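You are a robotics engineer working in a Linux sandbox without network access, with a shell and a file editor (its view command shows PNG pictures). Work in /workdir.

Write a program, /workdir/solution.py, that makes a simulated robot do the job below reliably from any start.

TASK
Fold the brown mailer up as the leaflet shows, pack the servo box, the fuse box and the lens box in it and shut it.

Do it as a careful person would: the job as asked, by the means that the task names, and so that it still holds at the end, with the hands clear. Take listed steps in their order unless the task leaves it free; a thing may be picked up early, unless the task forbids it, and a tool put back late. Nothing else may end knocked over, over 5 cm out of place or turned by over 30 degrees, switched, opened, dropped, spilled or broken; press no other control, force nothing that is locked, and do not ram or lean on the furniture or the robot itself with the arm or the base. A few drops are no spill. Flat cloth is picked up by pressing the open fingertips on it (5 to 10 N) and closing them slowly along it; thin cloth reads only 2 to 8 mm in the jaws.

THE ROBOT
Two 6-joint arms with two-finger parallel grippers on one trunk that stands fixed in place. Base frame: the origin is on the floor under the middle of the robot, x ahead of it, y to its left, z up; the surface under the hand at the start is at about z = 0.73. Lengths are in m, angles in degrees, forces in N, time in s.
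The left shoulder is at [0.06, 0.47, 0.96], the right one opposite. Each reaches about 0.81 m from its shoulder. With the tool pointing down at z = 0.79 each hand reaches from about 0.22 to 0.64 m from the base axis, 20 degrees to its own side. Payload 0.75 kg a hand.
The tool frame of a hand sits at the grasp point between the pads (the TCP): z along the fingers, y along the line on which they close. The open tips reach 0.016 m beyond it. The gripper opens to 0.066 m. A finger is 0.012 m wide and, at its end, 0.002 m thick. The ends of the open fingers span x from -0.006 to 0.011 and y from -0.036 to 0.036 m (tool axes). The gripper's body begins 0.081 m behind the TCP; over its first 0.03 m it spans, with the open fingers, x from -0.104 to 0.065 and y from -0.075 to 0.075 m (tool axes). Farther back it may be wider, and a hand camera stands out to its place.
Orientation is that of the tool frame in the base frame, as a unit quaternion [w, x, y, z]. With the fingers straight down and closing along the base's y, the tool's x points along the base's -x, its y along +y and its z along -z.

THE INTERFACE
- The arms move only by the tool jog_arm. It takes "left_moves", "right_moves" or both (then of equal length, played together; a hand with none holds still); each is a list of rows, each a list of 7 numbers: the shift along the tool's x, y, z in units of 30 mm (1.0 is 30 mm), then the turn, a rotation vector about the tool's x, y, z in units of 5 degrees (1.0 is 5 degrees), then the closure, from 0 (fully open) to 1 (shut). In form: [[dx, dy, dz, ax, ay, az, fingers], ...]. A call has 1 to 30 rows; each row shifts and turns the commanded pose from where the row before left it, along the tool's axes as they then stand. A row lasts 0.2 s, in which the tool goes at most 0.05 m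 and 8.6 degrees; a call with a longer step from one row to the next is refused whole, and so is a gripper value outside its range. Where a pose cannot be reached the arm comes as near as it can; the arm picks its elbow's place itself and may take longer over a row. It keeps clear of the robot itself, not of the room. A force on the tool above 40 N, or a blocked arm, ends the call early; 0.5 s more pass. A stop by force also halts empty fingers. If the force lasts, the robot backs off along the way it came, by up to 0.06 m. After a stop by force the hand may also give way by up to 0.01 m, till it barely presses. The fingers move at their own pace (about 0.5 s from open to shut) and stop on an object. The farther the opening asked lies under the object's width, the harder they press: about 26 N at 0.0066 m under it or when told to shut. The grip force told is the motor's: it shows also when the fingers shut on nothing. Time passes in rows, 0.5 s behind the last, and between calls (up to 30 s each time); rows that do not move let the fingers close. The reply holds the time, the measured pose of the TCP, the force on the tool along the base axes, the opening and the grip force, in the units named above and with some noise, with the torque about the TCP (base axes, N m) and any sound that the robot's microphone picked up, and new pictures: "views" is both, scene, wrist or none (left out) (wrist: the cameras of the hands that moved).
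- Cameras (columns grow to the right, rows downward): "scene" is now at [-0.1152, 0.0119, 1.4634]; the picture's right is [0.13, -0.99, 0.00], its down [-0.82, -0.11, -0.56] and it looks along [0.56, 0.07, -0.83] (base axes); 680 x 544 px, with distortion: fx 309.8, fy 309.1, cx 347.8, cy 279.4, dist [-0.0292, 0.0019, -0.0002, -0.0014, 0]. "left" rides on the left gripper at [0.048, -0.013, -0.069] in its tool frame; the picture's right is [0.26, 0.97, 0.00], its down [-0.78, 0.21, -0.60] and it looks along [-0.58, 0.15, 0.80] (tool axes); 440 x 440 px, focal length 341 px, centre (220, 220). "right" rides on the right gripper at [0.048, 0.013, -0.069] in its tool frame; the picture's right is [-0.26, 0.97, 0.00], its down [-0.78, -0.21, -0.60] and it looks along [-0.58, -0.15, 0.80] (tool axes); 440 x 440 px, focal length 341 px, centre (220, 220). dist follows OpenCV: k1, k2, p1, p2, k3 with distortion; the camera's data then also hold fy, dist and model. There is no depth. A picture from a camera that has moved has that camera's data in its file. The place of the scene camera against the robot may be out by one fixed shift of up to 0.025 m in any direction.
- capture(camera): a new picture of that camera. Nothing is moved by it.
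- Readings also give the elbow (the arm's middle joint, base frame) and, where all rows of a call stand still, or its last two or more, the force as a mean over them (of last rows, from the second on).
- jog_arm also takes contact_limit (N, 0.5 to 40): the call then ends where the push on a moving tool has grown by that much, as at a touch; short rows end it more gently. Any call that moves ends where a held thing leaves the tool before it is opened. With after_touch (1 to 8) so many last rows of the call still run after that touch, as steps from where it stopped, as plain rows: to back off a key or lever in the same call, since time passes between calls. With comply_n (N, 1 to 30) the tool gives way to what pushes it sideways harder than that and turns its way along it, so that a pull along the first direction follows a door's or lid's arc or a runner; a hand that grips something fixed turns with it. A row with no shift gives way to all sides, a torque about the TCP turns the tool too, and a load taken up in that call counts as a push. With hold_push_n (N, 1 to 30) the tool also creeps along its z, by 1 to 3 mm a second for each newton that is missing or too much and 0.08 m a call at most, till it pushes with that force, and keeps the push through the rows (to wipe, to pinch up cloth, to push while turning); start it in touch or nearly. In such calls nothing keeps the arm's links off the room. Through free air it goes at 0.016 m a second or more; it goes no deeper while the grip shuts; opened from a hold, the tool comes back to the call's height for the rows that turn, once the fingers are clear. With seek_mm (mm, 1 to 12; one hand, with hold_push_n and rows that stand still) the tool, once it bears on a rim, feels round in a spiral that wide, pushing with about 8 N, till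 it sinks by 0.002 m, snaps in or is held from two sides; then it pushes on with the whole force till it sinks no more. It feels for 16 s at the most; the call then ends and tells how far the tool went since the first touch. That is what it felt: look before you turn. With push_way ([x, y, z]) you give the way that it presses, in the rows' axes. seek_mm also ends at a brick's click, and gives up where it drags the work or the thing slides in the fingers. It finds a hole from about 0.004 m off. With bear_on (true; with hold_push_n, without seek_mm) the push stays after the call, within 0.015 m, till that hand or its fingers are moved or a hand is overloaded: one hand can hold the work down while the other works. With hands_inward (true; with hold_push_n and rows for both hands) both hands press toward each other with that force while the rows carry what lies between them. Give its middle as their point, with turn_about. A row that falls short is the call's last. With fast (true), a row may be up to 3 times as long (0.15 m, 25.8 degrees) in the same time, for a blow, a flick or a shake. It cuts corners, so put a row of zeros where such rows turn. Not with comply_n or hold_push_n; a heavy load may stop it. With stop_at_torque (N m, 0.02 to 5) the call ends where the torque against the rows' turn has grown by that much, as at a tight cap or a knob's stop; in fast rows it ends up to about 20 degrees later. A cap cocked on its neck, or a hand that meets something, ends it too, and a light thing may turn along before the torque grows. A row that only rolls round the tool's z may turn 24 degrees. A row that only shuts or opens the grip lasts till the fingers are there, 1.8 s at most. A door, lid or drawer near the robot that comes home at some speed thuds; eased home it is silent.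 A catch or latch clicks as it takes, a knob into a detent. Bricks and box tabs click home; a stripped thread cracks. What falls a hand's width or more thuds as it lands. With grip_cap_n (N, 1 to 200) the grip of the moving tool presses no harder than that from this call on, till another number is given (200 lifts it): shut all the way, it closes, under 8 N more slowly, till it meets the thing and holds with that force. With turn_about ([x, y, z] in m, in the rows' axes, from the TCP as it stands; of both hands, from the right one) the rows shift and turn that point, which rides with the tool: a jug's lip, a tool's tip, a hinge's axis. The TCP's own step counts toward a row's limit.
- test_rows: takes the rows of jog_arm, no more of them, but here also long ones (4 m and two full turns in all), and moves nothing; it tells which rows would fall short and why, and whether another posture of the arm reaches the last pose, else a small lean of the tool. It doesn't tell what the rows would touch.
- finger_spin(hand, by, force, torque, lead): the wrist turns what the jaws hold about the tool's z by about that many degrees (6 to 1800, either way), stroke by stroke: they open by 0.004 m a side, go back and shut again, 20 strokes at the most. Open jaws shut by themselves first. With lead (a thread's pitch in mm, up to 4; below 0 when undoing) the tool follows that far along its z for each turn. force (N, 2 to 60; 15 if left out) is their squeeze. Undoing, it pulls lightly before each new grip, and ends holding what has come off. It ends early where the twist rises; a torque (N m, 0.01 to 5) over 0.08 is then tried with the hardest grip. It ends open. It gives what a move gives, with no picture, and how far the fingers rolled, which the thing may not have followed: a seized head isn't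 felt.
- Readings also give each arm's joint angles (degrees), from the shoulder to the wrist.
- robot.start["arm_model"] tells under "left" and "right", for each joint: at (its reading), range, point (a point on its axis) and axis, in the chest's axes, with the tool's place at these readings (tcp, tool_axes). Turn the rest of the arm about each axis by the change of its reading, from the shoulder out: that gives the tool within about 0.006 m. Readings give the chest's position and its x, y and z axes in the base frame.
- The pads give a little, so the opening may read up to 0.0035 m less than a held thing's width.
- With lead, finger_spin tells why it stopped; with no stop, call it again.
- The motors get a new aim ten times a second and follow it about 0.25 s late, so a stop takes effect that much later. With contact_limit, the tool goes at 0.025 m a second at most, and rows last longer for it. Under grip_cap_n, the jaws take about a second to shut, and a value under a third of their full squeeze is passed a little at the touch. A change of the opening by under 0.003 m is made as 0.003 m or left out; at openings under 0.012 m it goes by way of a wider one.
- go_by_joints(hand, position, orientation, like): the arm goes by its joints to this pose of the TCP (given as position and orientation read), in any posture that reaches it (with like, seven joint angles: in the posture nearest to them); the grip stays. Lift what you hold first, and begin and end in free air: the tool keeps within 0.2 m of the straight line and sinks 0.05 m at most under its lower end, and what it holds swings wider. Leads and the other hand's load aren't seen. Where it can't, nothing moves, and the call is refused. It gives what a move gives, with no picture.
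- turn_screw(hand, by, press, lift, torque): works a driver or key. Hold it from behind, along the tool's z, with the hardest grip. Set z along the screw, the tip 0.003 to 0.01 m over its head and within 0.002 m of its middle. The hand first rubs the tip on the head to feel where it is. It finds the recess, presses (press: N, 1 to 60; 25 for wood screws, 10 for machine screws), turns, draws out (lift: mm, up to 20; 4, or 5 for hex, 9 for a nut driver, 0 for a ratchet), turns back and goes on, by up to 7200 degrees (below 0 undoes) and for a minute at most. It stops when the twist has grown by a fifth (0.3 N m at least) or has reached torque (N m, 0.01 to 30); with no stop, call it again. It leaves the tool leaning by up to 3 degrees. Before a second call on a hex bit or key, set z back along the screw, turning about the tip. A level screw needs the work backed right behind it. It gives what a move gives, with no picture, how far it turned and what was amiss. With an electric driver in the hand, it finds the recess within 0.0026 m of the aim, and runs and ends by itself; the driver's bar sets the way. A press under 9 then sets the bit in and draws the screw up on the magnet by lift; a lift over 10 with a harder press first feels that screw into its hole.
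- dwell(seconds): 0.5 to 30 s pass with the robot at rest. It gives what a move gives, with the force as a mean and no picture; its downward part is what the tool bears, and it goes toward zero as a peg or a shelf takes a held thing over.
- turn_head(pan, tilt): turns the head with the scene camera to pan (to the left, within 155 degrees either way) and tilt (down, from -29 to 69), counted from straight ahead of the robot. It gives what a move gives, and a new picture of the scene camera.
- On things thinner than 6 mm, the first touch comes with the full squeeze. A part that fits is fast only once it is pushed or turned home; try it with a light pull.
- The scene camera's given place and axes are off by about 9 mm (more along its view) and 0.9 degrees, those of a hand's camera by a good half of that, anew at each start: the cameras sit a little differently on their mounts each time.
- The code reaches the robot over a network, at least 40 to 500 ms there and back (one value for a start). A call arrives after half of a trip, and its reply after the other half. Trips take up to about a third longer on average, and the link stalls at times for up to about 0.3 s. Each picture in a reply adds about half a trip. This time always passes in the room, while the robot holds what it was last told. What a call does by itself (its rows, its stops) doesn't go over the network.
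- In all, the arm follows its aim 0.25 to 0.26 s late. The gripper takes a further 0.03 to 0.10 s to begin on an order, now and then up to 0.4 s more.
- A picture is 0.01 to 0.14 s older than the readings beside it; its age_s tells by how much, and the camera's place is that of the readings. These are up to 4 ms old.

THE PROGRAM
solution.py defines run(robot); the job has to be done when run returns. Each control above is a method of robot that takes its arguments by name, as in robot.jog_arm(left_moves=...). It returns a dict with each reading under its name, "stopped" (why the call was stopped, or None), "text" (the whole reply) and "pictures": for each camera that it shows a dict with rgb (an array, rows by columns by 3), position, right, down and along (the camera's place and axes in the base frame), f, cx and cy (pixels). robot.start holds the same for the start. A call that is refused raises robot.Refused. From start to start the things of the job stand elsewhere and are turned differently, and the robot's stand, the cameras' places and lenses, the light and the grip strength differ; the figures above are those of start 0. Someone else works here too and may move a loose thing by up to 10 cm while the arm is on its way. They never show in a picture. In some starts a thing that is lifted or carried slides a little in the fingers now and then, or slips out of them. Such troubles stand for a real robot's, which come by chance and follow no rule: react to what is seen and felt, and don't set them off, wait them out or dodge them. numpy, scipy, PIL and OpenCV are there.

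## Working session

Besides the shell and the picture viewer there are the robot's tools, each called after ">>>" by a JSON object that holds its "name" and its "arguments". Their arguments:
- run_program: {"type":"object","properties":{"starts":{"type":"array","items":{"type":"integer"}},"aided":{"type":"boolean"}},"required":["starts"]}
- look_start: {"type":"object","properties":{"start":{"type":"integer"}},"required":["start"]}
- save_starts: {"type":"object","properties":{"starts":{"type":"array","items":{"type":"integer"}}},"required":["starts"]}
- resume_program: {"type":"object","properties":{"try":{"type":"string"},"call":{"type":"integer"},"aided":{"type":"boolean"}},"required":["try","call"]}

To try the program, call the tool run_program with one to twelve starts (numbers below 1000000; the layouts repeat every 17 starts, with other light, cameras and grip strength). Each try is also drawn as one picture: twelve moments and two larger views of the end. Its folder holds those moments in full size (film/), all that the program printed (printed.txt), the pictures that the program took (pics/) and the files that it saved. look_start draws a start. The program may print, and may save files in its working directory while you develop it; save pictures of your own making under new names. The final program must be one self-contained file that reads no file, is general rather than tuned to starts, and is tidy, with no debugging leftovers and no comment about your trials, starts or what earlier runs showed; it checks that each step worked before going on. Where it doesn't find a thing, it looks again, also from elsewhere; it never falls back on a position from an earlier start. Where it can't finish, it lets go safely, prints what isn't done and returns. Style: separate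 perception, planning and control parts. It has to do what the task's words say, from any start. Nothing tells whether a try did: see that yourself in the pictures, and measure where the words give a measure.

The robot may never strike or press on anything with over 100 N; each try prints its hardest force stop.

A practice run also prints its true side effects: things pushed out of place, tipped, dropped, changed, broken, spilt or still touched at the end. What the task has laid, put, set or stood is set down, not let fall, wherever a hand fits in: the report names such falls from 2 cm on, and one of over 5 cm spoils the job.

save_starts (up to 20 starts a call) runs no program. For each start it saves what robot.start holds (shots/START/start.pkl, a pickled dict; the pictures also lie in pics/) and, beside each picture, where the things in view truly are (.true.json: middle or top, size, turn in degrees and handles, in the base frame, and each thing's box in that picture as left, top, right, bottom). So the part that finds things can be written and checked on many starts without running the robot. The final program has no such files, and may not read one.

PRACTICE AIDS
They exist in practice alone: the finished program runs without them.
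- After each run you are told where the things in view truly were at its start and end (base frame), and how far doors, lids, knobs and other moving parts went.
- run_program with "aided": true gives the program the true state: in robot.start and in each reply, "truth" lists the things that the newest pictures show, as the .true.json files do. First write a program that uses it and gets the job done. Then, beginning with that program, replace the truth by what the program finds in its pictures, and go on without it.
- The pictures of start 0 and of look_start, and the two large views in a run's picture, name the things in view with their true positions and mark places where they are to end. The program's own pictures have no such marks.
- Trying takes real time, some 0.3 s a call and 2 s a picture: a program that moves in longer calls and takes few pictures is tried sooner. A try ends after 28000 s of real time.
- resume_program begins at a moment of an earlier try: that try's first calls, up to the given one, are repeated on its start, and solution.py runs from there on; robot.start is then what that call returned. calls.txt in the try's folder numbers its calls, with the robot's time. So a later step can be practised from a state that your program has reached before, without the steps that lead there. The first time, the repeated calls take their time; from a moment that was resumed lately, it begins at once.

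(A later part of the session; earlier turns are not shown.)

```bash
cd /workdir; cat src/k_control.py
```

```text
# ----------------------------------------------------------------------------
# Control
# ----------------------------------------------------------------------------

SAG_PER_METRE = np.radians([0, 2.65, 1.3, 5.5, 5.5, 0])
UNLOADED_PLAY = np.radians([0.3, 0.22, 0.29, 0.22, 0.13, 0.34])
JOINT_STIFFNESS = vec(55, 265, 227, 37, 37, 10)


def blend(a, b, share):
    swing = from_rotvec(share * to_rotvec(a.axes.T @ b.axes))
    return Pose(a.position + share * (b.position - a.position), a.axes @ swing, b.grip)


def steps_between(a, b, step, step_angle):
    angle = np.degrees(np.linalg.norm(to_rotvec(a.axes.T @ b.axes)))
    return max(1, int(np.ceil(max(np.linalg.norm(b.position - a.position) / step, angle / step_angle) - 1e-6)))


def subdivide(paths, step, step_angle):
    """The paths of one or two hands, cut together into short steps; their first poses are left out."""
    length = max(len(path) for path in paths.values())
    paths = {hand: path + path[-1:] * (length - len(path)) for hand, path in paths.items()}
    fine = {hand: [] for hand in paths}
    for k in range(1, length):
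        count = max(steps_between(path[k - 1], path[k], step, step_angle) for path in paths.values())
        for hand, path in paths.items():
            fine[hand] += [blend(path[k - 1], path[k], (i + 1) / count) for i in range(count)]
    return fine


def jog_row(a, b):
    shift = a.axes.T @ (b.position - a.position) / 0.03
    swing = np.degrees(to_rotvec(a.axes.T @ b.axes)) / 5
    return [float(value) for value in (*shift, *swing, b.grip)]


class Arm:
    """What an arm was last told: the true pose wanted, and the command that makes up for its errors.

    `push` is the force that the hand is to exert at `pusher`, a point in the tool's frame.
    """

    def __init__(self, hand, goal, command, joints):
        self.hand, self.goal, self.command, self.joints = hand, goal, command, joints
        self.slack, self.push, self.pusher = np.zeros(6), np.zeros(3), TIP
        self.carrying = False

    def command_for(self, pose, belief):
        zeros, foot = belief.x[ZEROS[self.hand]], belief.x[FOOT[self.hand]]
        true = inverse_kinematics(self.hand, pose.position - foot, pose.axes, self.joints + zeros)
        if true is None:
            raise Failure(f"the {self.hand} arm cannot reach {np.round(pose.position, 3)}")
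        tool, axes, pivots, directions = chain(self.hand, true)
        sag = SAG_PER_METRE * (directions * np.cross(tool - 0.12 * axes[:, 2] - pivots, -Z)).sum(1)
        torques = (directions * np.cross(tool + axes @ self.pusher - pivots, self.push)).sum(1)
        joints = true - zeros + torques / JOINT_STIFFNESS
        play = UNLOADED_PLAY + 0.42 * np.abs(sag)
        self.slack = np.clip(self.slack + 6 * (joints - self.joints), -play, play)
        self.joints, self.goal = joints, pose
        return Pose(*chain(self.hand, joints + self.slack - sag)[:2], pose.grip)


class Rig:
    """Moves the hands in true coordinates, with the calibration held in the belief."""

    def __init__(self, robot):
        self.robot, self.reply, self.belief, self.arms = robot, robot.start, Belief(), {}
        self.clicks = 0
        for hand in SIDE:
            self.resync(hand, 0.0)

    def call(self, name, **arguments):
        try:
            reply = getattr(self.robot, name)(**arguments)
        except self.robot.Refused as refusal:
            raise Failure(f"{name} was refused ({refusal})") from refusal
        self.clicks += str(reply.get("heard")).count("click")
        self.reply = {**self.reply, "pictures": {}, "heard": None, **reply}
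        return self.reply

    def resync(self, hand, grip, command=None):
        """Takes the arm's command to be its measured pose, as it is after a stop."""
        command = command or Pose(*read_pose(self.reply, hand), grip)
        self.arms[hand] = Arm(hand, self.pose(hand, grip), command, read_joints(self.reply, hand))

    def pose(self, hand, grip=None):
        tool = self.belief.arm(hand, read_joints(self.reply, hand))[:2]
        return Pose(*tool, self.arms[hand].goal.grip if grip is None else grip)

    def goal(self, hand):
        return self.arms[hand].goal

    def opening(self, hand):
        return self.reply[hand + "_gripper_width"]

    def grips(self, hand):
        return self.goal(hand).grip == 1 and self.opening(hand) > MM

    def tip(self, hand, finger=0):
        position, axes, _ = self.pose(hand)
        return position + axes @ (TIP + Y * finger * self.opening(hand) / 2)

    def torque(self, hand):
        return vec(*self.reply[hand + "_wrist_torque"])

    def lag(self, hand):
        return self.pose(hand).position - self.goal(hand).position

    def jump(self, hand, pose):
        """Goes by the joints to a pose in free air; the command is then known exactly."""
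        self.command_by_joints(hand, pose)
        self.resync(hand, self.goal(hand).grip, self.arms[hand].command)

    def command_by_joints(self, hand, pose):
        x, y, z, w = Rotation.from_matrix(pose.axes).as_quat()
        self.call("go_by_joints", hand=hand, position=[float(c) for c in pose.position],
                  orientation=[float(c) for c in (w, x, y, z)])
        self.arms[hand].command = pose._replace(grip=self.arms[hand].command.grip)

    def move(self, paths, step=0.03, step_angle=6.5, hold=0, **options):
        """Moves one or both hands along straight lines through poses."""
        wanted = subdivide({h: [self.goal(h)] + list(path) for h, path in paths.items()}, step, step_angle)
        commands = {h: [self.arms[h].command_for(p, self.belief) for p in path]
                    for h, path in wanted.items()}
        self.follow({h: path + path[-1:] * hold for h, path in commands.items()}, options)

    def follow(self, commands, options):
        while any(commands.values()):
            commands = subdivide({h: [self.arms[h].command] + path for h, path in commands.items()}, 0.048, 8.4)
            played = self.play({h: path[:30] for h, path in commands.items()}, options)
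            commands = {h: path[played:] for h, path in commands.items()}

    def play(self, commands, options):
        """Sends one call's worth of commands and tells how many of them were carried out."""
        rows = {h + "_moves": [jog_row(a, b) for a, b in zip([self.arms[h].command] + path, path)]
                for h, path in commands.items()}
        reply = self.call("jog_arm", **rows, **options)
        stop = reply["stopped"] or ("out of reach" if "out of reach" in reply["text"] else "")
        row = re.search(r"stopped in row (\d+)", reply["text"])
        played = int(row.group(1)) if row else max(len(path) for path in commands.values())
        for hand, path in commands.items():
            self.arms[hand].command = path[played - 1]
        if "left the tool" in stop and not any(self.arms[hand].carrying for hand in commands):
            self.take_up_again()
        elif stop:
            for hand in SIDE:
                self.resync(hand, self.arms[hand].command.grip)
            raise Failure(f"a move was cut short ({stop})")
        return played

    def take_up_again(self):
        """Restores the commands that a harmless stop has reset to where the hands then were."""
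        for hand, arm in self.arms.items():
            self.command_by_joints(hand, arm.command)

    def go(self, hand, *poses, **options):
        self.move({hand: poses}, **options)

    def shift(self, hand, by, **options):
        self.go(hand, shifted(self.goal(hand), by), **options)

    def grip(self, hand, grip, hold=2, **options):
        self.go(hand, self.goal(hand)._replace(grip=grip), hold=hold, **options)

    def land(self, hand, pose, step=0.004, **options):
        """Goes slowly to a nearby pose, making up for how far the hand now is beside its goal."""
        self.go(hand, shifted(pose, -self.lag(hand) * (1, 1, 0)), step=step, **options)

    def back_out(self, hand, distance, **options):
        self.shift(hand, -distance * self.goal(hand).axes[:, 2], **options)

    def exert(self, hand, force, finger=0, at=TIP):
        """Sets the force that a point of a finger is to exert in the moves that follow."""
        self.arms[hand].push = np.zeros(3) + force
        self.arms[hand].pusher = at + Y * finger * self.opening(hand) / 2

    def press(self, hand, force, finger=0):
        """Makes a hand push down with a force where it stands; 0 lets go."""
        start = self.arms[hand].push
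        for share in (0.4, 1.0) if force else (1.0,):
            self.exert(hand, start + share * (-Z * force - start), finger)
            self.go(hand, self.goal(hand))

    def pressing(self, hand):
        return self.arms[hand].push.any()

    def wait(self, seconds):
        for waited in range(0, seconds, 30):
            self.call("dwell", seconds=min(30, seconds - waited))

    def view(self, camera):
        return View(camera, self.call("capture", camera=camera))
```

```bash
cd /workdir; cat src/m_skills.py
```

```text
FREE_GRIP = {"grip_cap_n": 200}
TOWING_PUSH = 11


class Skills:
    """Looking, travelling and holding: what all steps of the job are made of."""

    def __init__(self, robot):
        self.rig = Rig(robot)
        self.belief = self.rig.belief
        self.bay, self.boxes, self.last_views = None, {}, {}
        self.former = {}  # the angles that folds had before the latest work on them

    def view(self, camera):
        self.last_views[camera] = self.rig.view(camera)
        return self.last_views[camera]

    def look(self, *hands, slip=0.7 * MM, earlier=()):
        """Updates the belief from the scene camera and some hands' cameras; the mailer may have moved by `slip`."""
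        self.belief.unsettle(slip, 0.7)
        outcome = updated(self.belief, [*map(self.view, ("scene", *hands)), *earlier], self.former)
        self.belief.adopt(outcome.belief)
        return outcome

    def visit_vantage(self, hand, hinges, prior, earlier):
        """Takes a hand's camera to where it sees some hinges best, from another side than in the `earlier` views."""
        joints = {h: read_joints(self.rig.reply, h) for h in SIDE}
        view = self.last_views[hand].imagined(joints, {h: self.rig.opening(h) for h in SIDE})
        doubtful = self.belief.copy()
        doubtful.cov = prior.cov
        for pose in best_vantages(doubtful, self.obstacles(hand), view, hinges, earlier)[:6]:
            with contextlib.suppress(NoWay):
                return self.travel(hand, pose, hold=2)
        raise NoWay(f"no free view of the {hinges[0]} part")

    def measure(self, hand, hinges, least=2):
        """Looks at some hinges from at least so many sides, till their angles are known."""
        prior, views = self.belief.copy(), []
        while len(views) < 4:
            self.visit_vantage(hand, hinges, prior, views)
            self.belief.adopt(prior)
            missed = self.look(hand, slip=3 * MM, earlier=views).missed
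            views.append(self.last_views[hand])
            if all(self.belief.knows(name) and len(views) >= least + (name in missed) for name in hinges):
                self.former = {}
                return
        raise Failure(f"the {hinges[0]} part is not to be seen")

    def obstacles(self, hand, belief=None, without=None, load=(), other_at_home=False):
        other = OTHER[hand]
        pose = home(other) if other_at_home else self.rig.pose(other)
        clouds = [box_cloud(box) for box in self.boxes.values() if box.name != without]
        clouds.append(arm_cloud(other, upright_joints(other, pose.position, pose.axes), pose.grip))
        return Obstacles(hand, (belief or self.belief).frames(), self.bay, np.vstack(clouds), load)

    def both_obstacles(self, **options):
        """The obstacles for each hand while the other is at home."""
        return {hand: self.obstacles(hand, other_at_home=True, **options) for hand in SIDE}

    def travel(self, hand, goal, **options):
        if self.rig.pressing(hand):
            self.retire(hand)
        route = plan_route(self.obstacles(hand), self.rig.goal(hand), goal, waypoints(self.belief, hand))
        self.rig.go(hand, *route, **options)

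    def approach(self, hand, plan, back=0.06):
        """Travels to just before the pose that plan() gives, looks again from there, and moves in."""
        for _ in range(3):
            pose = off_table(plan())
            self.travel(hand, above(pose, back), hold=2, **FREE_GRIP)
            self.look(hand)
            if np.linalg.norm(off_table(plan()).position - pose.position) < 0.012:
                pose = off_table(plan())
                self.rig.go(hand, above(pose, back), pose)
                return
        raise Failure("the mailer does not stay in its place")

    def retire(self, hand, back=0.06):
        """Lifts a hand off what it bears on or holds."""
        self.rig.exert(hand, 0)
        if self.rig.grips(hand):
            self.rig.grip(hand, grip_for(self.rig.opening(hand) / MM + 20), **FREE_GRIP)
        pose = self.rig.goal(hand)
        self.rig.go(hand, shifted(pose, 8 * MM * Z), above(pose, back))

    def go_home(self, hand):
        if np.linalg.norm(self.rig.goal(hand).position - home(hand).position) > 0.03:
            self.travel(hand, home(hand), **FREE_GRIP)

    def let_go(self):
        """Frees both hands from wherever a step has left them, and takes them home."""
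        for hand in sorted(SIDE, key=self.rig.pressing):
            self.rig.exert(hand, 0)
            with contextlib.suppress(Failure):
                if self.rig.tip(hand)[2] < TABLE + 0.2:
                    self.rig.grip(hand, grip_for(self.rig.opening(hand) / MM + 10), **FREE_GRIP)
                    self.rig.shift(hand, 0.012 * Z, hold=1)
                    self.rig.back_out(hand, 0.06, step=0.012)
            with contextlib.suppress(Failure):
                self.travel(hand, home(hand), **FREE_GRIP)
            self.rig.jump(hand, home(hand))

    def ensure(self, aim, done, act, tries=3):
        """Acts till an aim is seen to be reached; after a mishap the hands let go and all is looked at anew."""
        for _ in range(tries):
            if done():
                return
            try:
                act()
            except Failure as failure:
                print(f"While trying to {aim}: {failure}.")
                self.let_go()
                self.look(slip=0.01)
        if not done():
            raise Failure(f"could not {aim}")

    @contextlib.contextmanager
    def folding(self, outcomes):
        """Work on hinges: afterwards they are expected at the given (angle, spread), or after a mishap anywhere."""
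        before = {name: self.belief.fold(name) for name in outcomes}
        self.former = {name: angle for name, angle in before.items() if abs(outcomes[name][0] - angle) > 12}
        try:
            yield
        except Failure:
            for name, (angle, spread) in outcomes.items():
                self.belief.expect(name, (angle + before[name]) / 2, max(spread, abs(angle - before[name]) / 3))
            raise
        for name, (angle, spread) in outcomes.items():
            self.belief.expect(name, angle, spread)

    def bear_on(self, hand, plan, force, finger=0, back=0.06):
        """Sets fingertips on the place that plan() gives and keeps pressing there."""
        if not self.rig.pressing(hand):
            self.approach(hand, lambda: shifted(plan(), 8 * MM * Z), back)
            self.rig.land(hand, plan())
            self.rig.press(hand, force, finger)

    def anchor(self, hand):
        """Holds the blank down with both fingers, rocking the hand till they bear alike."""
        rig = self.rig
        if not rig.pressing(hand):
            self.bear_on(hand, lambda: anchor_pose(self.belief, hand), 20)
            self.belief.doubt(hand + " inner", 4)
            for _ in range(4):
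                pose = rig.goal(hand)
                axis = unit(np.cross(pose.axes[:, 1], Z))
                torque = rig.torque(hand) @ axis
                if abs(torque) < 0.22:
                    break
                rig.go(hand, swung(pose, pose.position + pose.axes @ TIP, axis, np.clip(0.8 * torque, -0.6, 0.6)), hold=2)

    def tow(self, place):
        """Slides the mailer toward a place under a fingertip of each hand."""
        rig = self.rig
        holds, place = tow_plan(self.belief, self.both_obstacles, place)
        for hand in SIDE:
            self.go_home(hand)
        for hand, hold in holds.items():
            self.bear_on(hand, lambda: towing_pose(self.belief, hand, hold), TOWING_PUSH)
        start, offsets = self.belief.x[POSE].copy(), {hand: np.zeros(3) for hand in SIDE}
        held = {hand: rig.goal(hand)._replace(position=rig.pose(hand).position) for hand in SIDE}
        self.belief.x[POSE] = place
        self.belief.loosen(POSE, (5 * MM, 5 * MM, 0.04))
        for leg in np.split(np.linspace(start, place, 11)[1:], (4, 7, 9)):
            paths = {hand: [towed(held[hand], start, step) for step in leg] for hand in SIDE}
            for hand, path in paths.items():
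                rig.exert(hand, TOWING_PUSH * (0.33 * unit(path[-1].position - rig.pose(hand).position) - Z))
            rig.move({hand: [shifted(pose, offsets[hand]) for pose in paths[hand]] for hand in SIDE}, step=0.008)
            for hand, path in paths.items():
                offsets[hand] += 0.8 * (path[-1].position - rig.pose(hand).position) * (1, 1, 0)
        for hand in SIDE:
            rig.exert(hand, -TOWING_PUSH * Z)
        rig.move({hand: [shifted(rig.goal(hand), rig.lag(hand))] for hand in SIDE})
        for hand in SIDE:
            self.retire(hand)
        self.look(*SIDE)

    def bend(self, hand, hinge, top, pose, panel, force, seconds):
        """Pushes a hinge over to an angle, holds it there till the crease has set, and eases off."""
        def normal(angle):
            return inner_normal(self.belief, panel, {hinge: angle})

        def short_of(angle):
            return shifted(pose(angle), -0.012 * normal(angle))

        self.approach(hand, lambda: short_of(self.belief.fold(hinge)))
        start = self.belief.fold(hinge)
        for part in np.array_split(np.linspace(start, top, 2 + int((top - start) / 6)), 2):
            self.rig.exert(hand, force * normal(part[-1]))
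            self.rig.go(hand, *map(pose, part), step=0.012, step_angle=3)
        self.rig.wait(seconds)
        self.rig.exert(hand, 0)
        end = max(start, 0.55 * top - 15)
        self.rig.go(hand, *map(pose, np.linspace(top, end, 6)), short_of(end), step=0.015)
        self.retire(hand)


class Boxes(Skills):
    """Finding and moving the small boxes."""

    def standing_height(self, place):
        frames, point = self.belief.frames(), vec(*place[:2], TABLE + CARD)[None]
        return CARD if min(panel_gap(frames, name, point) for name in PANELS) < 2 * MM else 0.0

    def sight_box(self, hand, name, near):
        """Updates a box's place from a hand's camera; tells whether the box is near that place."""
        box = fit_box(self.belief, self.view(hand), name, near, self.standing_height(near))
        if box and box.place[1] < self.bay.left + 0.08:
            self.boxes[name] = box
            return True
        return False

    def inspect(self, name, near):
        """Looks closely at a place where a box may be."""
        target = vec(*near[:2], TABLE + BOX_HEIGHT)
        hands = sorted(SIDE, key=lambda hand: np.linalg.norm(target - SHOULDER[hand]))
        for hand, spin in itertools.product(hands[:1 + (abs(near[1]) < 0.1)], (0, 150)):
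            pose = vantage_near(self.obstacles(hand), target, 0.2, 0, -20 * (spin > 0) + 20 * (spin == 0), spin, 0.025)
            if pose is not None:
                with contextlib.suppress(NoWay):
                    self.travel(hand, pose, hold=2)
                    if self.sight_box(hand, name, target):
                        return True
        return False

    def search_views(self):
        """Views of the bay: the scene camera's with the arms out of its way, then the hands' from above."""
        for hand in SIDE:
            self.go_home(hand)
        yield self.view("scene")
        middle = (self.bay.left + self.bay.right) / 2
        for hand, x, y in itertools.product(SIDE, (0.27, 0.46), (0.22, 0.05)):
            pose = vantage_near(self.obstacles(hand), vec(x, middle + SIDE[hand] * y, TABLE), 0.32, 0, 10, 90)
            if pose is not None:
                self.go_home(OTHER[hand])
                self.travel(hand, pose, hold=2)
                yield self.view(hand)

    def find_box(self, name):
        last, tried = self.boxes.pop(name, None), []
        centre = last.place[:2] if last else vec(0.38, (self.bay.left + self.bay.right) / 2)
        for view in self.search_views():
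            spots = spot_boxes(self.belief, view, name, self.bay)
            for spot in sorted(spots, key=lambda spot: np.linalg.norm(spot - centre) + (spot[1] > self.bay.left)):
                taken = [box.place[:2] for box in self.boxes.values()]
                if all(np.linalg.norm(spot - other) > 0.015 for other in tried + taken):
                    if self.inspect(name, spot):
                        return
                    tried.append(spot)
        raise Failure(f"the {name} box is not to be seen")

    def box(self, name):
        if name not in self.boxes:
            self.find_box(name)
        return self.boxes[name]

    def check_boxes(self, names):
        """Finds those of some boxes again that the scene camera does not show where they were."""
        view = self.view("scene")
        for name in names:
            box = self.boxes.get(name)
            spots = spot_boxes(self.belief, view, name, self.bay)
            if box is None or not (any(np.linalg.norm(spot - box.place[:2]) < 0.015 for spot in spots)
                                   or self.inspect(name, box.place)):
                self.find_box(name)

    def grasps(self, name):
        """The grasps for a box; for one at the bay's border they may reach over it."""
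        box = self.box(name)
        grasps = rated_grasps(box, self.both_obstacles(without=name))
        if not grasps:
            self.bay.clearings.append(box.place)
        return grasps or rated_grasps(box, self.both_obstacles(without=name))

    def holds(self, hand, width):
        return width - 4.5 * MM < self.rig.opening(hand) < width + 2 * MM

    def pick(self, name, grasp):
        """Grips a box, if it is still where the grasp was planned; tells whether it does."""
        rig, hand, planned = self.rig, grasp.hand, self.boxes[name]
        self.go_home(OTHER[hand])
        self.travel(hand, shifted(grasp_pose(planned, grasp), HOVER * Z), hold=2, **FREE_GRIP)
        if not self.sight_box(hand, name, planned.place):
            self.find_box(name)
            return False
        turned = wrap(self.boxes[name].yaw - planned.yaw, 180)
        box = self.boxes[name] = self.boxes[name]._replace(yaw=planned.yaw + turned)
        if abs(turned) > 8 or np.linalg.norm(box.place - planned.place) > 8 * MM:
            return False
        pose = grasp_pose(box, grasp)
        rig.go(hand, shifted(pose, 0.025 * Z), hold=1)
        rig.land(hand, pose, step=0.006, hold=1)
        if rig.lag(hand)[2] < 4 * MM:
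            rig.grip(hand, 1.0, hold=4, grip_cap_n=15)
            if self.holds(hand, grasp_width(box, grasp)):
                return True
            rig.grip(hand, pose.grip, **FREE_GRIP)
        rig.shift(hand, HOVER * Z)
        return False

    def transfer(self, name, grasp, target, inside=False):
        """Carries a box, low over the table, to a target and sees where it has come to stand."""
        if not self.pick(name, grasp):
            return
        rig, hand, box = self.rig, grasp.hand, self.boxes[name]
        held = grasp_pose(box, grasp)
        obstacles = self.obstacles(hand, without=name, load=(box_cloud(box) - held.position) @ held.axes)
        over, down = (pose._replace(grip=1.0) for pose in (way_in(target, grasp, inside), grasp_pose(target, grasp)))
        stops = [shifted(held, 0.025 * Z)._replace(grip=1.0), over]
        beside = shifted(down, self.belief.point(-20, SIDE[hand] * 160, 28) - target.place)
        if inside and obstacles.room_at(beside) > CLEARANCE:
            stops.insert(1, beside)
        try:
            route = [pose for a, b in zip(stops, stops[1:])
                     for pose in plan_route(obstacles, a, b, waypoints(self.belief, hand))]
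            rig.arms[hand].carrying = True
            rig.go(hand, stops[0], step=0.012)
            rig.go(hand, *route, hold=2)
            if not self.holds(hand, grasp_width(box, grasp)):
                raise Failure(f"the {name} box has slipped out")
            down = shifted(down, -rig.lag(hand) * (1, 1, 0))
            rig.go(hand, shifted(down, 6 * MM * Z), step=0.015)
            rig.go(hand, down, step=0.003, hold=1)
        except Failure:
            del self.boxes[name]
            raise
        finally:
            rig.arms[hand].carrying = False
        self.boxes[name] = target
        rig.grip(hand, grasp_pose(target, grasp, 5).grip, **FREE_GRIP)
        rig.go(hand, shifted(way_in(target, grasp, inside), 0 * Z if inside else 0.04 * Z), step=0.02, hold=2)
        if not (self.sight_box(hand, name, target.place) or self.inspect(name, target.place)):
            self.find_box(name)

    def park(self, names, zones, later=None):
        """Moves one of some boxes out of some zones, if it may be to where it is no hindrance later and easy to pack."""
        packing = supposed(self.belief, work_places(self.bay)[1], OPEN_BOX) if later else self.belief
        for name in names:
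            plan = parking_plan(self.box(name), self.grasps(name), self.bay, self.both_obstacles(without=name), zones, later,
                                slot(packing, name), self.both_obstacles(belief=packing, without=name))
            if plan:
                return self.transfer(name, *plan)
        raise NoWay(f"no free place for the {' or '.join(names)} box")

    def make_room(self, needed, later):
        """Clears the outlines `needed` of boxes, and as far as there is room also those needed `later`."""
        def standing_in(zones):
            return [name for name in BOX_SIZE if zones.gap(self.box(name)) < 2 * MM]

        needed, later = Zones(needed), Zones(later)
        self.check_boxes(BOX_SIZE)
        self.ensure("move the boxes out of the way", lambda: not standing_in(needed),
                    lambda: self.park(standing_in(needed), needed, later), tries=8)
```

```bash
cd /workdir; cat src/n_job.py
```

```text
# ----------------------------------------------------------------------------
# The job, step by step
# ----------------------------------------------------------------------------

class Job(Boxes):

    @property
    def lead(self):
        return lead_hand(self.bay)

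    @property
    def helper(self):
        return OTHER[self.lead]

    def steps(self):
        return [("find the mailer and calibrate the arms", self.get_bearings),
                ("lay the blank out within reach", self.lay_out),
                ("lift the edges of the side walls", self.lift_side_edges),
                ("raise the back wall", self.raise_back),
                ("raise the front wall", self.raise_front),
                ("turn the ears in", self.turn_ears),
                ("fold and lock the side walls", self.fold_sides),
                ("pack the boxes", self.pack_boxes),
                ("bend the tuck and the wings", self.bend_flaps),
                ("shut the lid", self.shut_lid)]

    def reach_fold(self, hinge, least, act, tries=3):
        self.ensure(f"fold the {hinge} part", lambda: self.belief.knows(hinge) and self.belief.fold(hinge) >= least, act, tries)

    def get_bearings(self):
        for hand in SIDE:
            self.rig.jump(hand, home(hand))
        for head in (None, (0, 56), (12, 62), (-12, 50)):
            if head:
                self.rig.call("turn_head", pan=head[0], tilt=head[1])
            view = self.view("scene")
            fit = search_mailer(self.belief, view)
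            self.bay = survey_bay(fit.belief, view) if trusted(fit) and fit.score > 40 else None
            if self.bay:
                break
        else:
            raise Failure("the mailer and its bay are not to be seen")
        self.belief.adopt(fit.belief)
        self.ensure("calibrate the arms", lambda: all(self.belief.spread(ZEROS[hand])[3:].max() < 0.012 for hand in SIDE),
                    lambda: self.calibrate(CALIBRATION_VIEWS))
        self.bay = survey_bay(self.belief, self.view("scene")) or self.bay

    def calibrate(self, views):
        """Learns the arms' and cameras' errors by looking at the flat blank in many attitudes."""
        for hand in SIDE:
            for *angles, (u, v), distance in views:
                pose = vantage_near(self.obstacles(hand), self.belief.point(u, SIDE[hand] * v, 0), distance, *angles)
                if pose is not None:
                    with contextlib.suppress(NoWay):
                        self.travel(hand, pose, hold=2)
                        self.look(hand, slip=0)
                        self.belief.adopt(fit_fingers(self.belief, self.last_views[hand]))
            self.go_home(hand)

    def lay_out(self):
        flat, upright = work_places(self.bay)

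        def make_room():
            self.make_room(swept_room(self.belief, flat) + work_room(self.bay, flat, FLAT_WORK_ROOM),
                           work_room(self.bay, upright, UPRIGHT_WORK_ROOM))

        def tow():
            make_room()
            self.tow(flat)

        self.ensure("tow the blank", lambda: lies_at(self.belief, flat, 8 * MM, 3), tow, tries=5)
        self.calibrate(WORKING_VIEWS)
        self.belief.end_calibration()
        make_room()

    def nip(self, hand, nip):
        """Spans a low panel with the jaws and rolls the hand over the inner finger, which creases the panel up."""
        rig = self.rig

        def pose(roll, opening=FULL_OPENING):
            return nip_pose(self.belief, nip, roll, opening)

        def pinching(rolls):
            return [pose(roll, rig.opening(hand))._replace(grip=1.0) for roll in rolls]

        self.approach(hand, lambda: shifted(pose(NIP_LEVEL), 8 * MM * Z), back=0.04)
        with self.folding({nip.panel: (self.belief.fold(nip.panel) + 13, 9)}):
            rig.land(hand, pose(NIP_LEVEL))
            rig.press(hand, nip.push, nip.finger)
            rig.go(hand, pose(NIP_LEVEL, FULL_OPENING - (nip.gap + 3) * MM), hold=1)
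            rig.grip(hand, 1.0, hold=3, grip_cap_n=6)
            span = rig.opening(hand)
            rig.go(hand, *pinching(np.linspace(NIP_LEVEL, nip.roll, 7)[1:]), step_angle=8.3, hold=2, grip_cap_n=nip.squeeze)
            if rig.opening(hand) > 0.85 * span:
                rig.exert(hand, -Z * nip.push * 0.7, nip.finger)
                rig.go(hand, *pinching(nip.roll - vec(7, 15, 22)), grip_cap_n=6)
            rig.exert(hand, 0)
            rig.go(hand, shifted(pose(nip.roll - 22), 3 * MM * Z), shifted(pose(8), 0.015 * Z), step_angle=5, **FREE_GRIP)
        self.measure(hand, [nip.panel], least=1)

    def lift_edge(self, hand, part, least):
        def act():
            self.go_home(OTHER[hand])
            self.nip(hand, nip_for(hand, part))

        self.reach_fold(nip_for(hand, part).panel, least, act, tries=5)

    def lift_side_edges(self):
        for hand in (self.helper, self.lead):
            self.lift_edge(hand, "inner", 17)

    def raise_back(self):
        hand, wing = self.lead, self.lead + " wing"

        def by_the_wing():
            self.lift_edge(hand, "wing", 13)
            self.anchor(self.helper)
            with self.folding({"back": (48, 15), "lid": (1, 3), "tuck": (0, 2), wing: (15, 8)}):
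                self.swing_back_up(hand)
            self.measure(hand, ["back", "lid", wing])

        def by_the_tuck():
            self.anchor(self.helper)
            with self.folding({"back": (80, 6), "lid": (1, 3), "tuck": (0, 3)}):
                self.bend(hand, "back", 146, lambda angle: back_push_pose(self.belief, hand, angle), "tuck", 1.25, 20)
            self.measure(hand, ["back", "lid", "tuck"])

        self.reach_fold("back", 30, by_the_wing)
        self.reach_fold("back", 76, by_the_tuck)

    def swing_back_up(self, hand):
        """Slides a finger under a wing, grips it, and swings the lid and the back wall up by it."""
        rig = self.rig

        def hold(back, grip=1.0):
            return wing_hold_pose(self.belief, hand, back, grip)

        self.approach(hand, lambda: scoop_pose(self.belief, hand, 145))
        rig.go(hand, scoop_pose(self.belief, hand, 112), hold(0, 0.0), step=0.006)
        rig.go(hand, *(hold(0, grip) for grip in np.linspace(0.1, 0.9, 9)))
        rig.go(hand, hold(0), hold=3, grip_cap_n=14)
        for angles in (np.linspace(8, 102, 12), np.linspace(92, 60, 4)):
            rig.go(hand, *map(hold, angles), step=0.012)
        rig.grip(hand, 0.6, **FREE_GRIP)
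        rig.back_out(hand, 0.05)

    def keep_in_place(self, hand):
        """Anchors the mailer with a hand at the place where its walls are folded."""
        place = work_places(self.bay)[1]
        self.ensure("tow the mailer", lambda: lies_at(self.belief, place, 12 * MM, 4), lambda: self.tow(place))
        self.anchor(hand)

    def raise_front(self):
        hand, nip = self.lead, nip_for(self.lead, "front")

        def lift():
            self.keep_in_place(self.helper)
            self.nip(hand, nip)

        def curl():
            self.keep_in_place(self.helper)
            with self.folding({"front": (80, 8)}):
                self.curl_front(hand, nip)
            self.retire(hand)
            self.measure(hand, ["front"])

        room = work_room(self.bay, work_places(self.bay)[1], UPRIGHT_WORK_ROOM)
        self.go_home(hand)
        self.make_room(room, room)
        self.reach_fold("front", 22, lift, tries=6)
        self.reach_fold("front", 62, curl)

    def curl_front(self, hand, nip):
        """Turns the nipped front wall right over with the outer finger, so that it stays up."""
        rig, inward, finger = self.rig, self.belief.axes @ X, TIP - 0.02 * nip.finger * Y

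        def pose(angle):
            return curl_pose(self.belief, nip, start, angle)

        start = self.belief.fold("front")
        self.approach(hand, lambda: shifted(pose(start), -6 * MM * inward))
        rig.exert(hand, 3 * inward, at=finger)
        rig.go(hand, pose(start), hold=1)
        angles = [start] + [angle for angle in (43, 64, 90, 111, 139) if angle > start + 4]
        for first, last in zip(angles, angles[1:]):
            force = 4 * inward if last <= 90 else 5 * inner_normal(self.belief, "front", {"front": last})
            rig.exert(hand, force, at=finger)
            rig.go(hand, *map(pose, np.linspace(first, last, 4)[1:]), step=0.005)
        rig.wait(10)
        rig.exert(hand, 0)
        rig.go(hand, *map(pose, (125, 110, 95, 80)), shifted(pose(76), -6 * MM * inward), step=0.008)

    def turn_ear(self, hand, wall):
        ear = f"{hand} {wall} ear"

        def act():
            if not self.rig.pressing(OTHER[hand]):
                self.go_home(hand)
                self.keep_in_place(OTHER[hand])
            with self.folding({ear: (88, 8), wall: (66, 5)}):
                self.bend(hand, ear, 150, lambda angle: ear_push_pose(self.belief, hand, wall, angle), ear, 2.0, 10)
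            self.measure(hand, [ear, wall])

        self.reach_fold(ear, 80, act)

    def turn_ears(self):
        for hand, wall in itertools.product((self.lead, self.helper), ("back", "front")):
            self.turn_ear(hand, wall)

    def is_locked(self, hand):
        outer, top, inner = map(self.belief.fold, wall_hinges(hand))
        return self.belief.knows(hand + " outer") and abs(outer - 90) < 8 and abs(top + inner - 180) < 14

    def fold_sides(self):
        def first_wall():
            self.stand_walls()
            self.fold_wall(self.lead)

        def second_wall():
            self.clamp(self.lead)
            self.fold_wall(self.helper)

        self.ensure(f"lock the {self.lead} wall", lambda: self.is_locked(self.lead), first_wall)
        self.ensure(f"lock the {self.helper} wall", lambda: self.is_locked(self.helper), second_wall)
        self.let_go()

    def hold_front(self):
        """Grips the front wall upright and bears down on it, which holds the floor on the table."""
        rig, hand = self.rig, self.helper
        if not rig.pressing(hand):
            self.approach(hand, lambda: shifted(front_hold_pose(self.belief, hand, 0.2), 0.025 * Z), back=0.02)
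            with self.folding({"front": (UPRIGHT, 4)}):
                rig.land(hand, front_hold_pose(self.belief, hand, 0.2), step=0.008)
                rig.grip(hand, 1.0, hold=4)
                rig.press(hand, 14)

    def stand_walls(self):
        """Holds the front wall upright, and pushes the back wall as far up as it will stay."""
        rig, hand = self.rig, self.lead

        def pose(angle):
            return back_push_pose(self.belief, hand, angle)

        self.hold_front()
        if self.belief.fold("back") < 76:
            self.approach(hand, lambda: pose(self.belief.fold("back") - 4), back=0.02)
            with self.folding({"back": (80, 4)}):
                rig.go(hand, *map(pose, np.linspace(self.belief.fold("back"), 92, 4)), step=0.008, hold=5)
                rig.go(hand, pose(82), pose(72), step=0.004)
        for _ in range(4):
            self.measure(hand, ["front", "back"])
            short = UPRIGHT - self.belief.fold("front")
            if abs(short) < 2.5:
                return
            with self.folding({"front": (UPRIGHT, 3)}):
                hinge = self.belief.point(-56.5, 0, 1.5), self.belief.axes @ Y
                rig.go(self.helper, swung(rig.goal(self.helper), *hinge, short), step_angle=2, hold=2)
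        raise Failure("the front wall does not stand upright")

    def hold_back(self):
        """Draws the back wall upright by an ear, while a pinched side wall keeps the front wall so."""
        rig, hand = self.rig, self.helper

        def astride():
            return ear_hold_pose(self.belief, hand, self.belief.fold("back"), grip_for(30))

        self.approach(hand, lambda: shifted(astride(), 0.035 * Z), back=0.01)
        with self.folding({"back": (90, 3), hand + " back ear": (90, 3)}):
            rig.land(hand, astride(), step=0.008)
            rig.grip(hand, 1.0, hold=4)
            rig.exert(hand, -8 * Z)
            rig.go(hand, ear_hold_pose(self.belief, hand, 90), step=0.002, hold=3)

    def fold_wall(self, hand):
        """Lifts a side wall, rolls it over the ears and presses its tabs home."""
        rig, s, hinges = self.rig, SIDE[hand], wall_hinges(hand)

        def pose(at):
            return wall_pose(self.belief, hand, between_keys(keys, at))

        def follow(first, last):
            for at in np.arange(first + 0.5, last + 0.1, 0.5):
                rig.exert(hand, pose(at)[1], at=TIP + 0.018 * s * Y)
                rig.go(hand, *(pose(at - less / 8)[0] for less in (3, 2, 1, 0)), step=0.008, hold=int(at > WALL_UPRIGHT))

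        keys, clicks = np.array(WALL_KEYS, float), rig.clicks
        keys[0, 2] = self.belief.fold(hand + " inner") - 3
        self.approach(hand, lambda: shifted(pose(0)[0], 0.02 * s * self.belief.axes @ Y))
        with self.folding(dict(zip(hinges, ((90, 3), (8, 8), (34, 8))))):
            rig.go(hand, pose(0)[0], step=0.008)
            follow(0, WALL_UPRIGHT)
        self.look(hand, slip=1.5 * MM)
        ears = {f"{hand} {wall} ear": (90, 2) for wall in ("front", "back")}
        with self.folding({**ears, **dict(zip(hinges, ((90, 3), (70, 8), (110, 8))))}):
            follow(WALL_UPRIGHT, WALL_ROLLED)
            self.pinch_wall(hand)
        if hand == self.lead:
            self.hold_back()
        with self.folding({"front": (87, 4), "back": (87, 4), **{name: (90, 15) for name in hinges}}):
            self.lock_wall(hand, clicks + 2)
        self.measure(hand, hinges)

    def pinch_wall(self, hand):
        """Pinches a rolled wall together, which brings its tabs over their slots."""
        def pinch(opening):
            return wall_pinch_pose(self.belief, hand, opening)

        self.rig.exert(hand, 2 * Z)
        self.rig.go(hand, pinch(28), step=0.003)
        self.rig.go(hand, pinch(20)._replace(grip=1.0), hold=2)
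        self.rig.go(hand, pinch(9.4)._replace(grip=1.0), step=0.003, hold=3)
        self.rig.press(hand, 10)

    def lock_wall(self, hand, clicks):
        """Presses a pinched wall down; if its tabs do not bring the count of clicks to `clicks`, also from the top."""
        rig = self.rig
        for force in (18, 28, 8):
            rig.exert(hand, -force * Z)
            rig.go(hand, rig.goal(hand), hold=3)
        rig.exert(hand, 0)
        rig.grip(hand, grip_for(30))
        rig.back_out(hand, 0.07, step=0.015)
        if rig.clicks < clicks:
            rig.go(hand, over_wall_pose(self.belief, hand, 0, 88.5, 76, 4), hold=2)
            rig.land(hand, over_wall_pose(self.belief, hand, 0, 88.5, 64, 4))
            rig.press(hand, 22)
            rig.wait(1)
            rig.press(hand, 0)
            rig.shift(hand, 0.015 * Z)

    def clamp(self, hand):
        """Holds the mailer by a locked side wall."""
        self.approach(hand, lambda: over_wall_pose(self.belief, hand, 10, 89.7, 75, 26), back=0.01)
        self.rig.land(hand, over_wall_pose(self.belief, hand, 10, 89.7, 35, 26), step=0.015)
        self.rig.grip(hand, 1.0, hold=4)
        self.rig.press(hand, 8)

    def pack(self, name):
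        def act():
            plan = best_transfer(self.grasps(name), slot(self.belief, name), self.both_obstacles(without=name), True)
            if plan:
                self.transfer(name, *plan, inside=True)
            else:
                self.park([name], Zones(swept_room(self.belief, self.belief.x[POSE])))

        self.ensure(f"pack the {name} box", lambda: is_packed(self.belief, self.box(name)), act, tries=6)

    def pack_boxes(self):
        self.look(slip=2 * MM)
        for name in SLOTS:
            self.pack(name)

    def hold_inside(self, hand):
        """Holds the mailer down by the packed box on the hand's side."""
        def pose():
            return inside_hold_pose(self.belief, hand, self.boxes["fuse" if hand == "left" else "servo"])

        if not self.rig.pressing(hand):
            self.go_home(OTHER[hand])
            self.travel(hand, shifted(pose(), 8 * MM * Z - 0.085 * pose().axes[:, 2]))
            self.rig.go(hand, shifted(pose(), 8 * MM * Z))
            self.rig.land(hand, pose())
            self.rig.press(hand, 15)

    def leave_inside(self, hand):
        if self.rig.pressing(hand):
            self.rig.exert(hand, 0)
            self.rig.shift(hand, 5 * MM * Z)
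            self.rig.back_out(hand, 0.085)

    def bend_flaps(self):
        def bend(hand, hinge, rest, move):
            def act():
                self.leave_inside(hand)
                self.hold_inside(OTHER[hand])
                with self.folding({hinge: (rest, 15), "lid": (self.belief.fold("lid"), 3)}):
                    move(hand)
                self.measure(hand, [hinge, "lid"])

            self.reach_fold(hinge, 0.82 * rest, act)

        bend(self.helper, "tuck", 60, self.bend_tuck)
        for hand in (self.helper, self.lead):
            bend(hand, hand + " wing", 103, self.bend_wing)
        self.go_home(self.lead)
        self.leave_inside(self.helper)

    def bend_tuck(self, hand):
        rig = self.rig

        def pose(angle, grip=1.0):
            return tuck_hold_pose(self.belief, hand, angle, grip)

        self.approach(hand, lambda: pose(self.belief.fold("tuck"), 0.6))
        rig.grip(hand, 1.0, hold=4, grip_cap_n=14)
        rig.go(hand, *map(pose, np.linspace(self.belief.fold("tuck"), 105, 13)), step_angle=5)
        rig.wait(6)
        rig.go(hand, *map(pose, np.linspace(105, 68, 5)), step_angle=5)
        rig.grip(hand, 0.7, **FREE_GRIP)
        rig.back_out(hand, 0.07)

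    def bend_wing(self, hand):
        """Folds a wing right over and pinches it to the lid, so that it springs back no farther than square."""
        rig, wing = self.rig, hand + " wing"

        def pose(angle):
            return wing_pose(self.belief, hand, angle)

        def normal(angle):
            return inner_normal(self.belief, wing, {wing: angle})

        self.approach(hand, lambda: shifted(pose(self.belief.fold(wing)), -0.01 * normal(self.belief.fold(wing))), 0.04)
        angles = [self.belief.fold(wing)] + [a for a in (30, 60, 90, 115, 140) if a > self.belief.fold(wing) + 5]
        for first, last in zip(angles, angles[1:]):
            force = 3 * normal(last - 10) * ((0.3, 1, 0) if last > 120 else 1)
            rig.exert(hand, force, at=TIP + 0.025 * SIDE[hand] * Y)
            rig.go(hand, *map(pose, np.linspace(first, last, 5)[1:]), step=0.006)
        rig.exert(hand, 0)
        rig.go(hand, pose(160), pose(175)._replace(grip=1.0), hold=4, grip_cap_n=9)
        rig.wait(10)
        rig.go(hand, *map(pose, (160, 140, 120, 100, 80)), step=0.008, **FREE_GRIP)
        rig.back_out(hand, 0.04)

    def hold_wall(self, hand):
        self.bear_on(hand, lambda: wall_hold_pose(self.belief, hand), 18, -SIDE[hand])

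    def shut_lid(self):
        def crease():
            self.hold_wall(self.helper)
            with self.folding({"lid": (49, 10), "tuck": (60, 8)}):
                self.crease_lid(self.lead)
            self.measure(self.lead, ["lid", "tuck"])

        def shut():
            self.reach_fold("lid", 35, crease)
            self.hold_wall(self.helper)
            with self.folding({"lid": (88, 12), "tuck": (90, 4), "left wing": (90, 4), "right wing": (90, 4)}):
                self.tuck_in(self.lead)
            self.go_home(self.helper)
            self.measure(self.lead, ["lid"])

        self.reach_fold("lid", 86, shut)

    def crease_lid(self, hand):
        """Draws the lid forward by the root of its tuck and holds it there till its crease has set."""
        rig = self.rig

        def pose(lid, tuck):
            return crease_pose(self.belief, hand, lid, tuck)

        def short_of_tuck():
            return shifted(pose(self.belief.fold("lid"), self.belief.fold("tuck")), -8 * MM * inner_normal(self.belief, "tuck", {}))

        self.approach(hand, short_of_tuck, back=0.02)
        rig.go(hand, pose(self.belief.fold("lid"), self.belief.fold("tuck")), step=0.004)
        angles = [self.belief.fold("lid")] + [a for a in (12, 25, 40, 55, 68, 78) if a > self.belief.fold("lid") + 3]
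        for first, last in zip(angles, angles[1:]):
            along, _, across = self.belief.frames({"lid": last})["lid"][0].T
            rig.exert(hand, 2.7 * across - 4 * along)
            rig.go(hand, pose((first + last) / 2, 72), pose(last, 72), step=0.008)
        rig.wait(10)
        rig.exert(hand, 0)
        rig.go(hand, pose(65, 65), pose(52, 60), pose(40, 55), step=0.008)
        self.retire(hand, 0.02)

    def tuck_in(self, hand):
        """Squeezes the tuck under the lid, steers it in behind the front wall, and presses the lid down."""
        rig, s = self.rig, SIDE[hand]

        def angles(at):
            keys = [(self.belief.fold("lid"), self.belief.fold("tuck")), (53, 78), (54, 96), (55, 113), (62, 114), (70, 107)]
            return between_keys(keys, at)

        def pose(at):
            return straddle_pose(self.belief, hand, *angles(at))

        self.approach(hand, lambda: shifted(pose(0), 8 * MM * Z), back=0.02)
        for at in np.arange(0.5, 5.1, 0.5):
            folds = dict(zip(("lid", "tuck"), angles(at)))
            rig.exert(hand, min(3, 1 + at) * inner_normal(self.belief, "tuck", folds)
                      + np.interp(at, (0, 3, 5), (0, 1, 2.5)) * inner_normal(self.belief, "lid", folds))
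            rig.go(hand, pose(at - 0.25), pose(at), step=0.005, step_angle=3)
        rig.exert(hand, -3 * Z, at=TIP + 0.025 * s * Y)
        rig.go(hand, lid_press_pose(self.belief, hand, 71, 46, -24), lid_press_pose(self.belief, hand, 72), step_angle=3)
        rig.go(hand, *(lid_press_pose(self.belief, hand, lid) for lid in (78, 84, 91)), step=0.005)
        rig.press(hand, 6, s)
        rig.wait(10)
        self.retire(hand)


def run(robot):
    job = Job(robot)
    steps = job.steps()
    try:
        while steps:
            steps[0][1]()
            steps.pop(0)
        print("The mailer is folded, packed and shut.")
    except Failure as failure:
        print(f"Stopped: {failure}. Not done: {'; '.join(name for name, _ in steps)}.")
    with contextlib.suppress(Failure):
        job.let_go()
```

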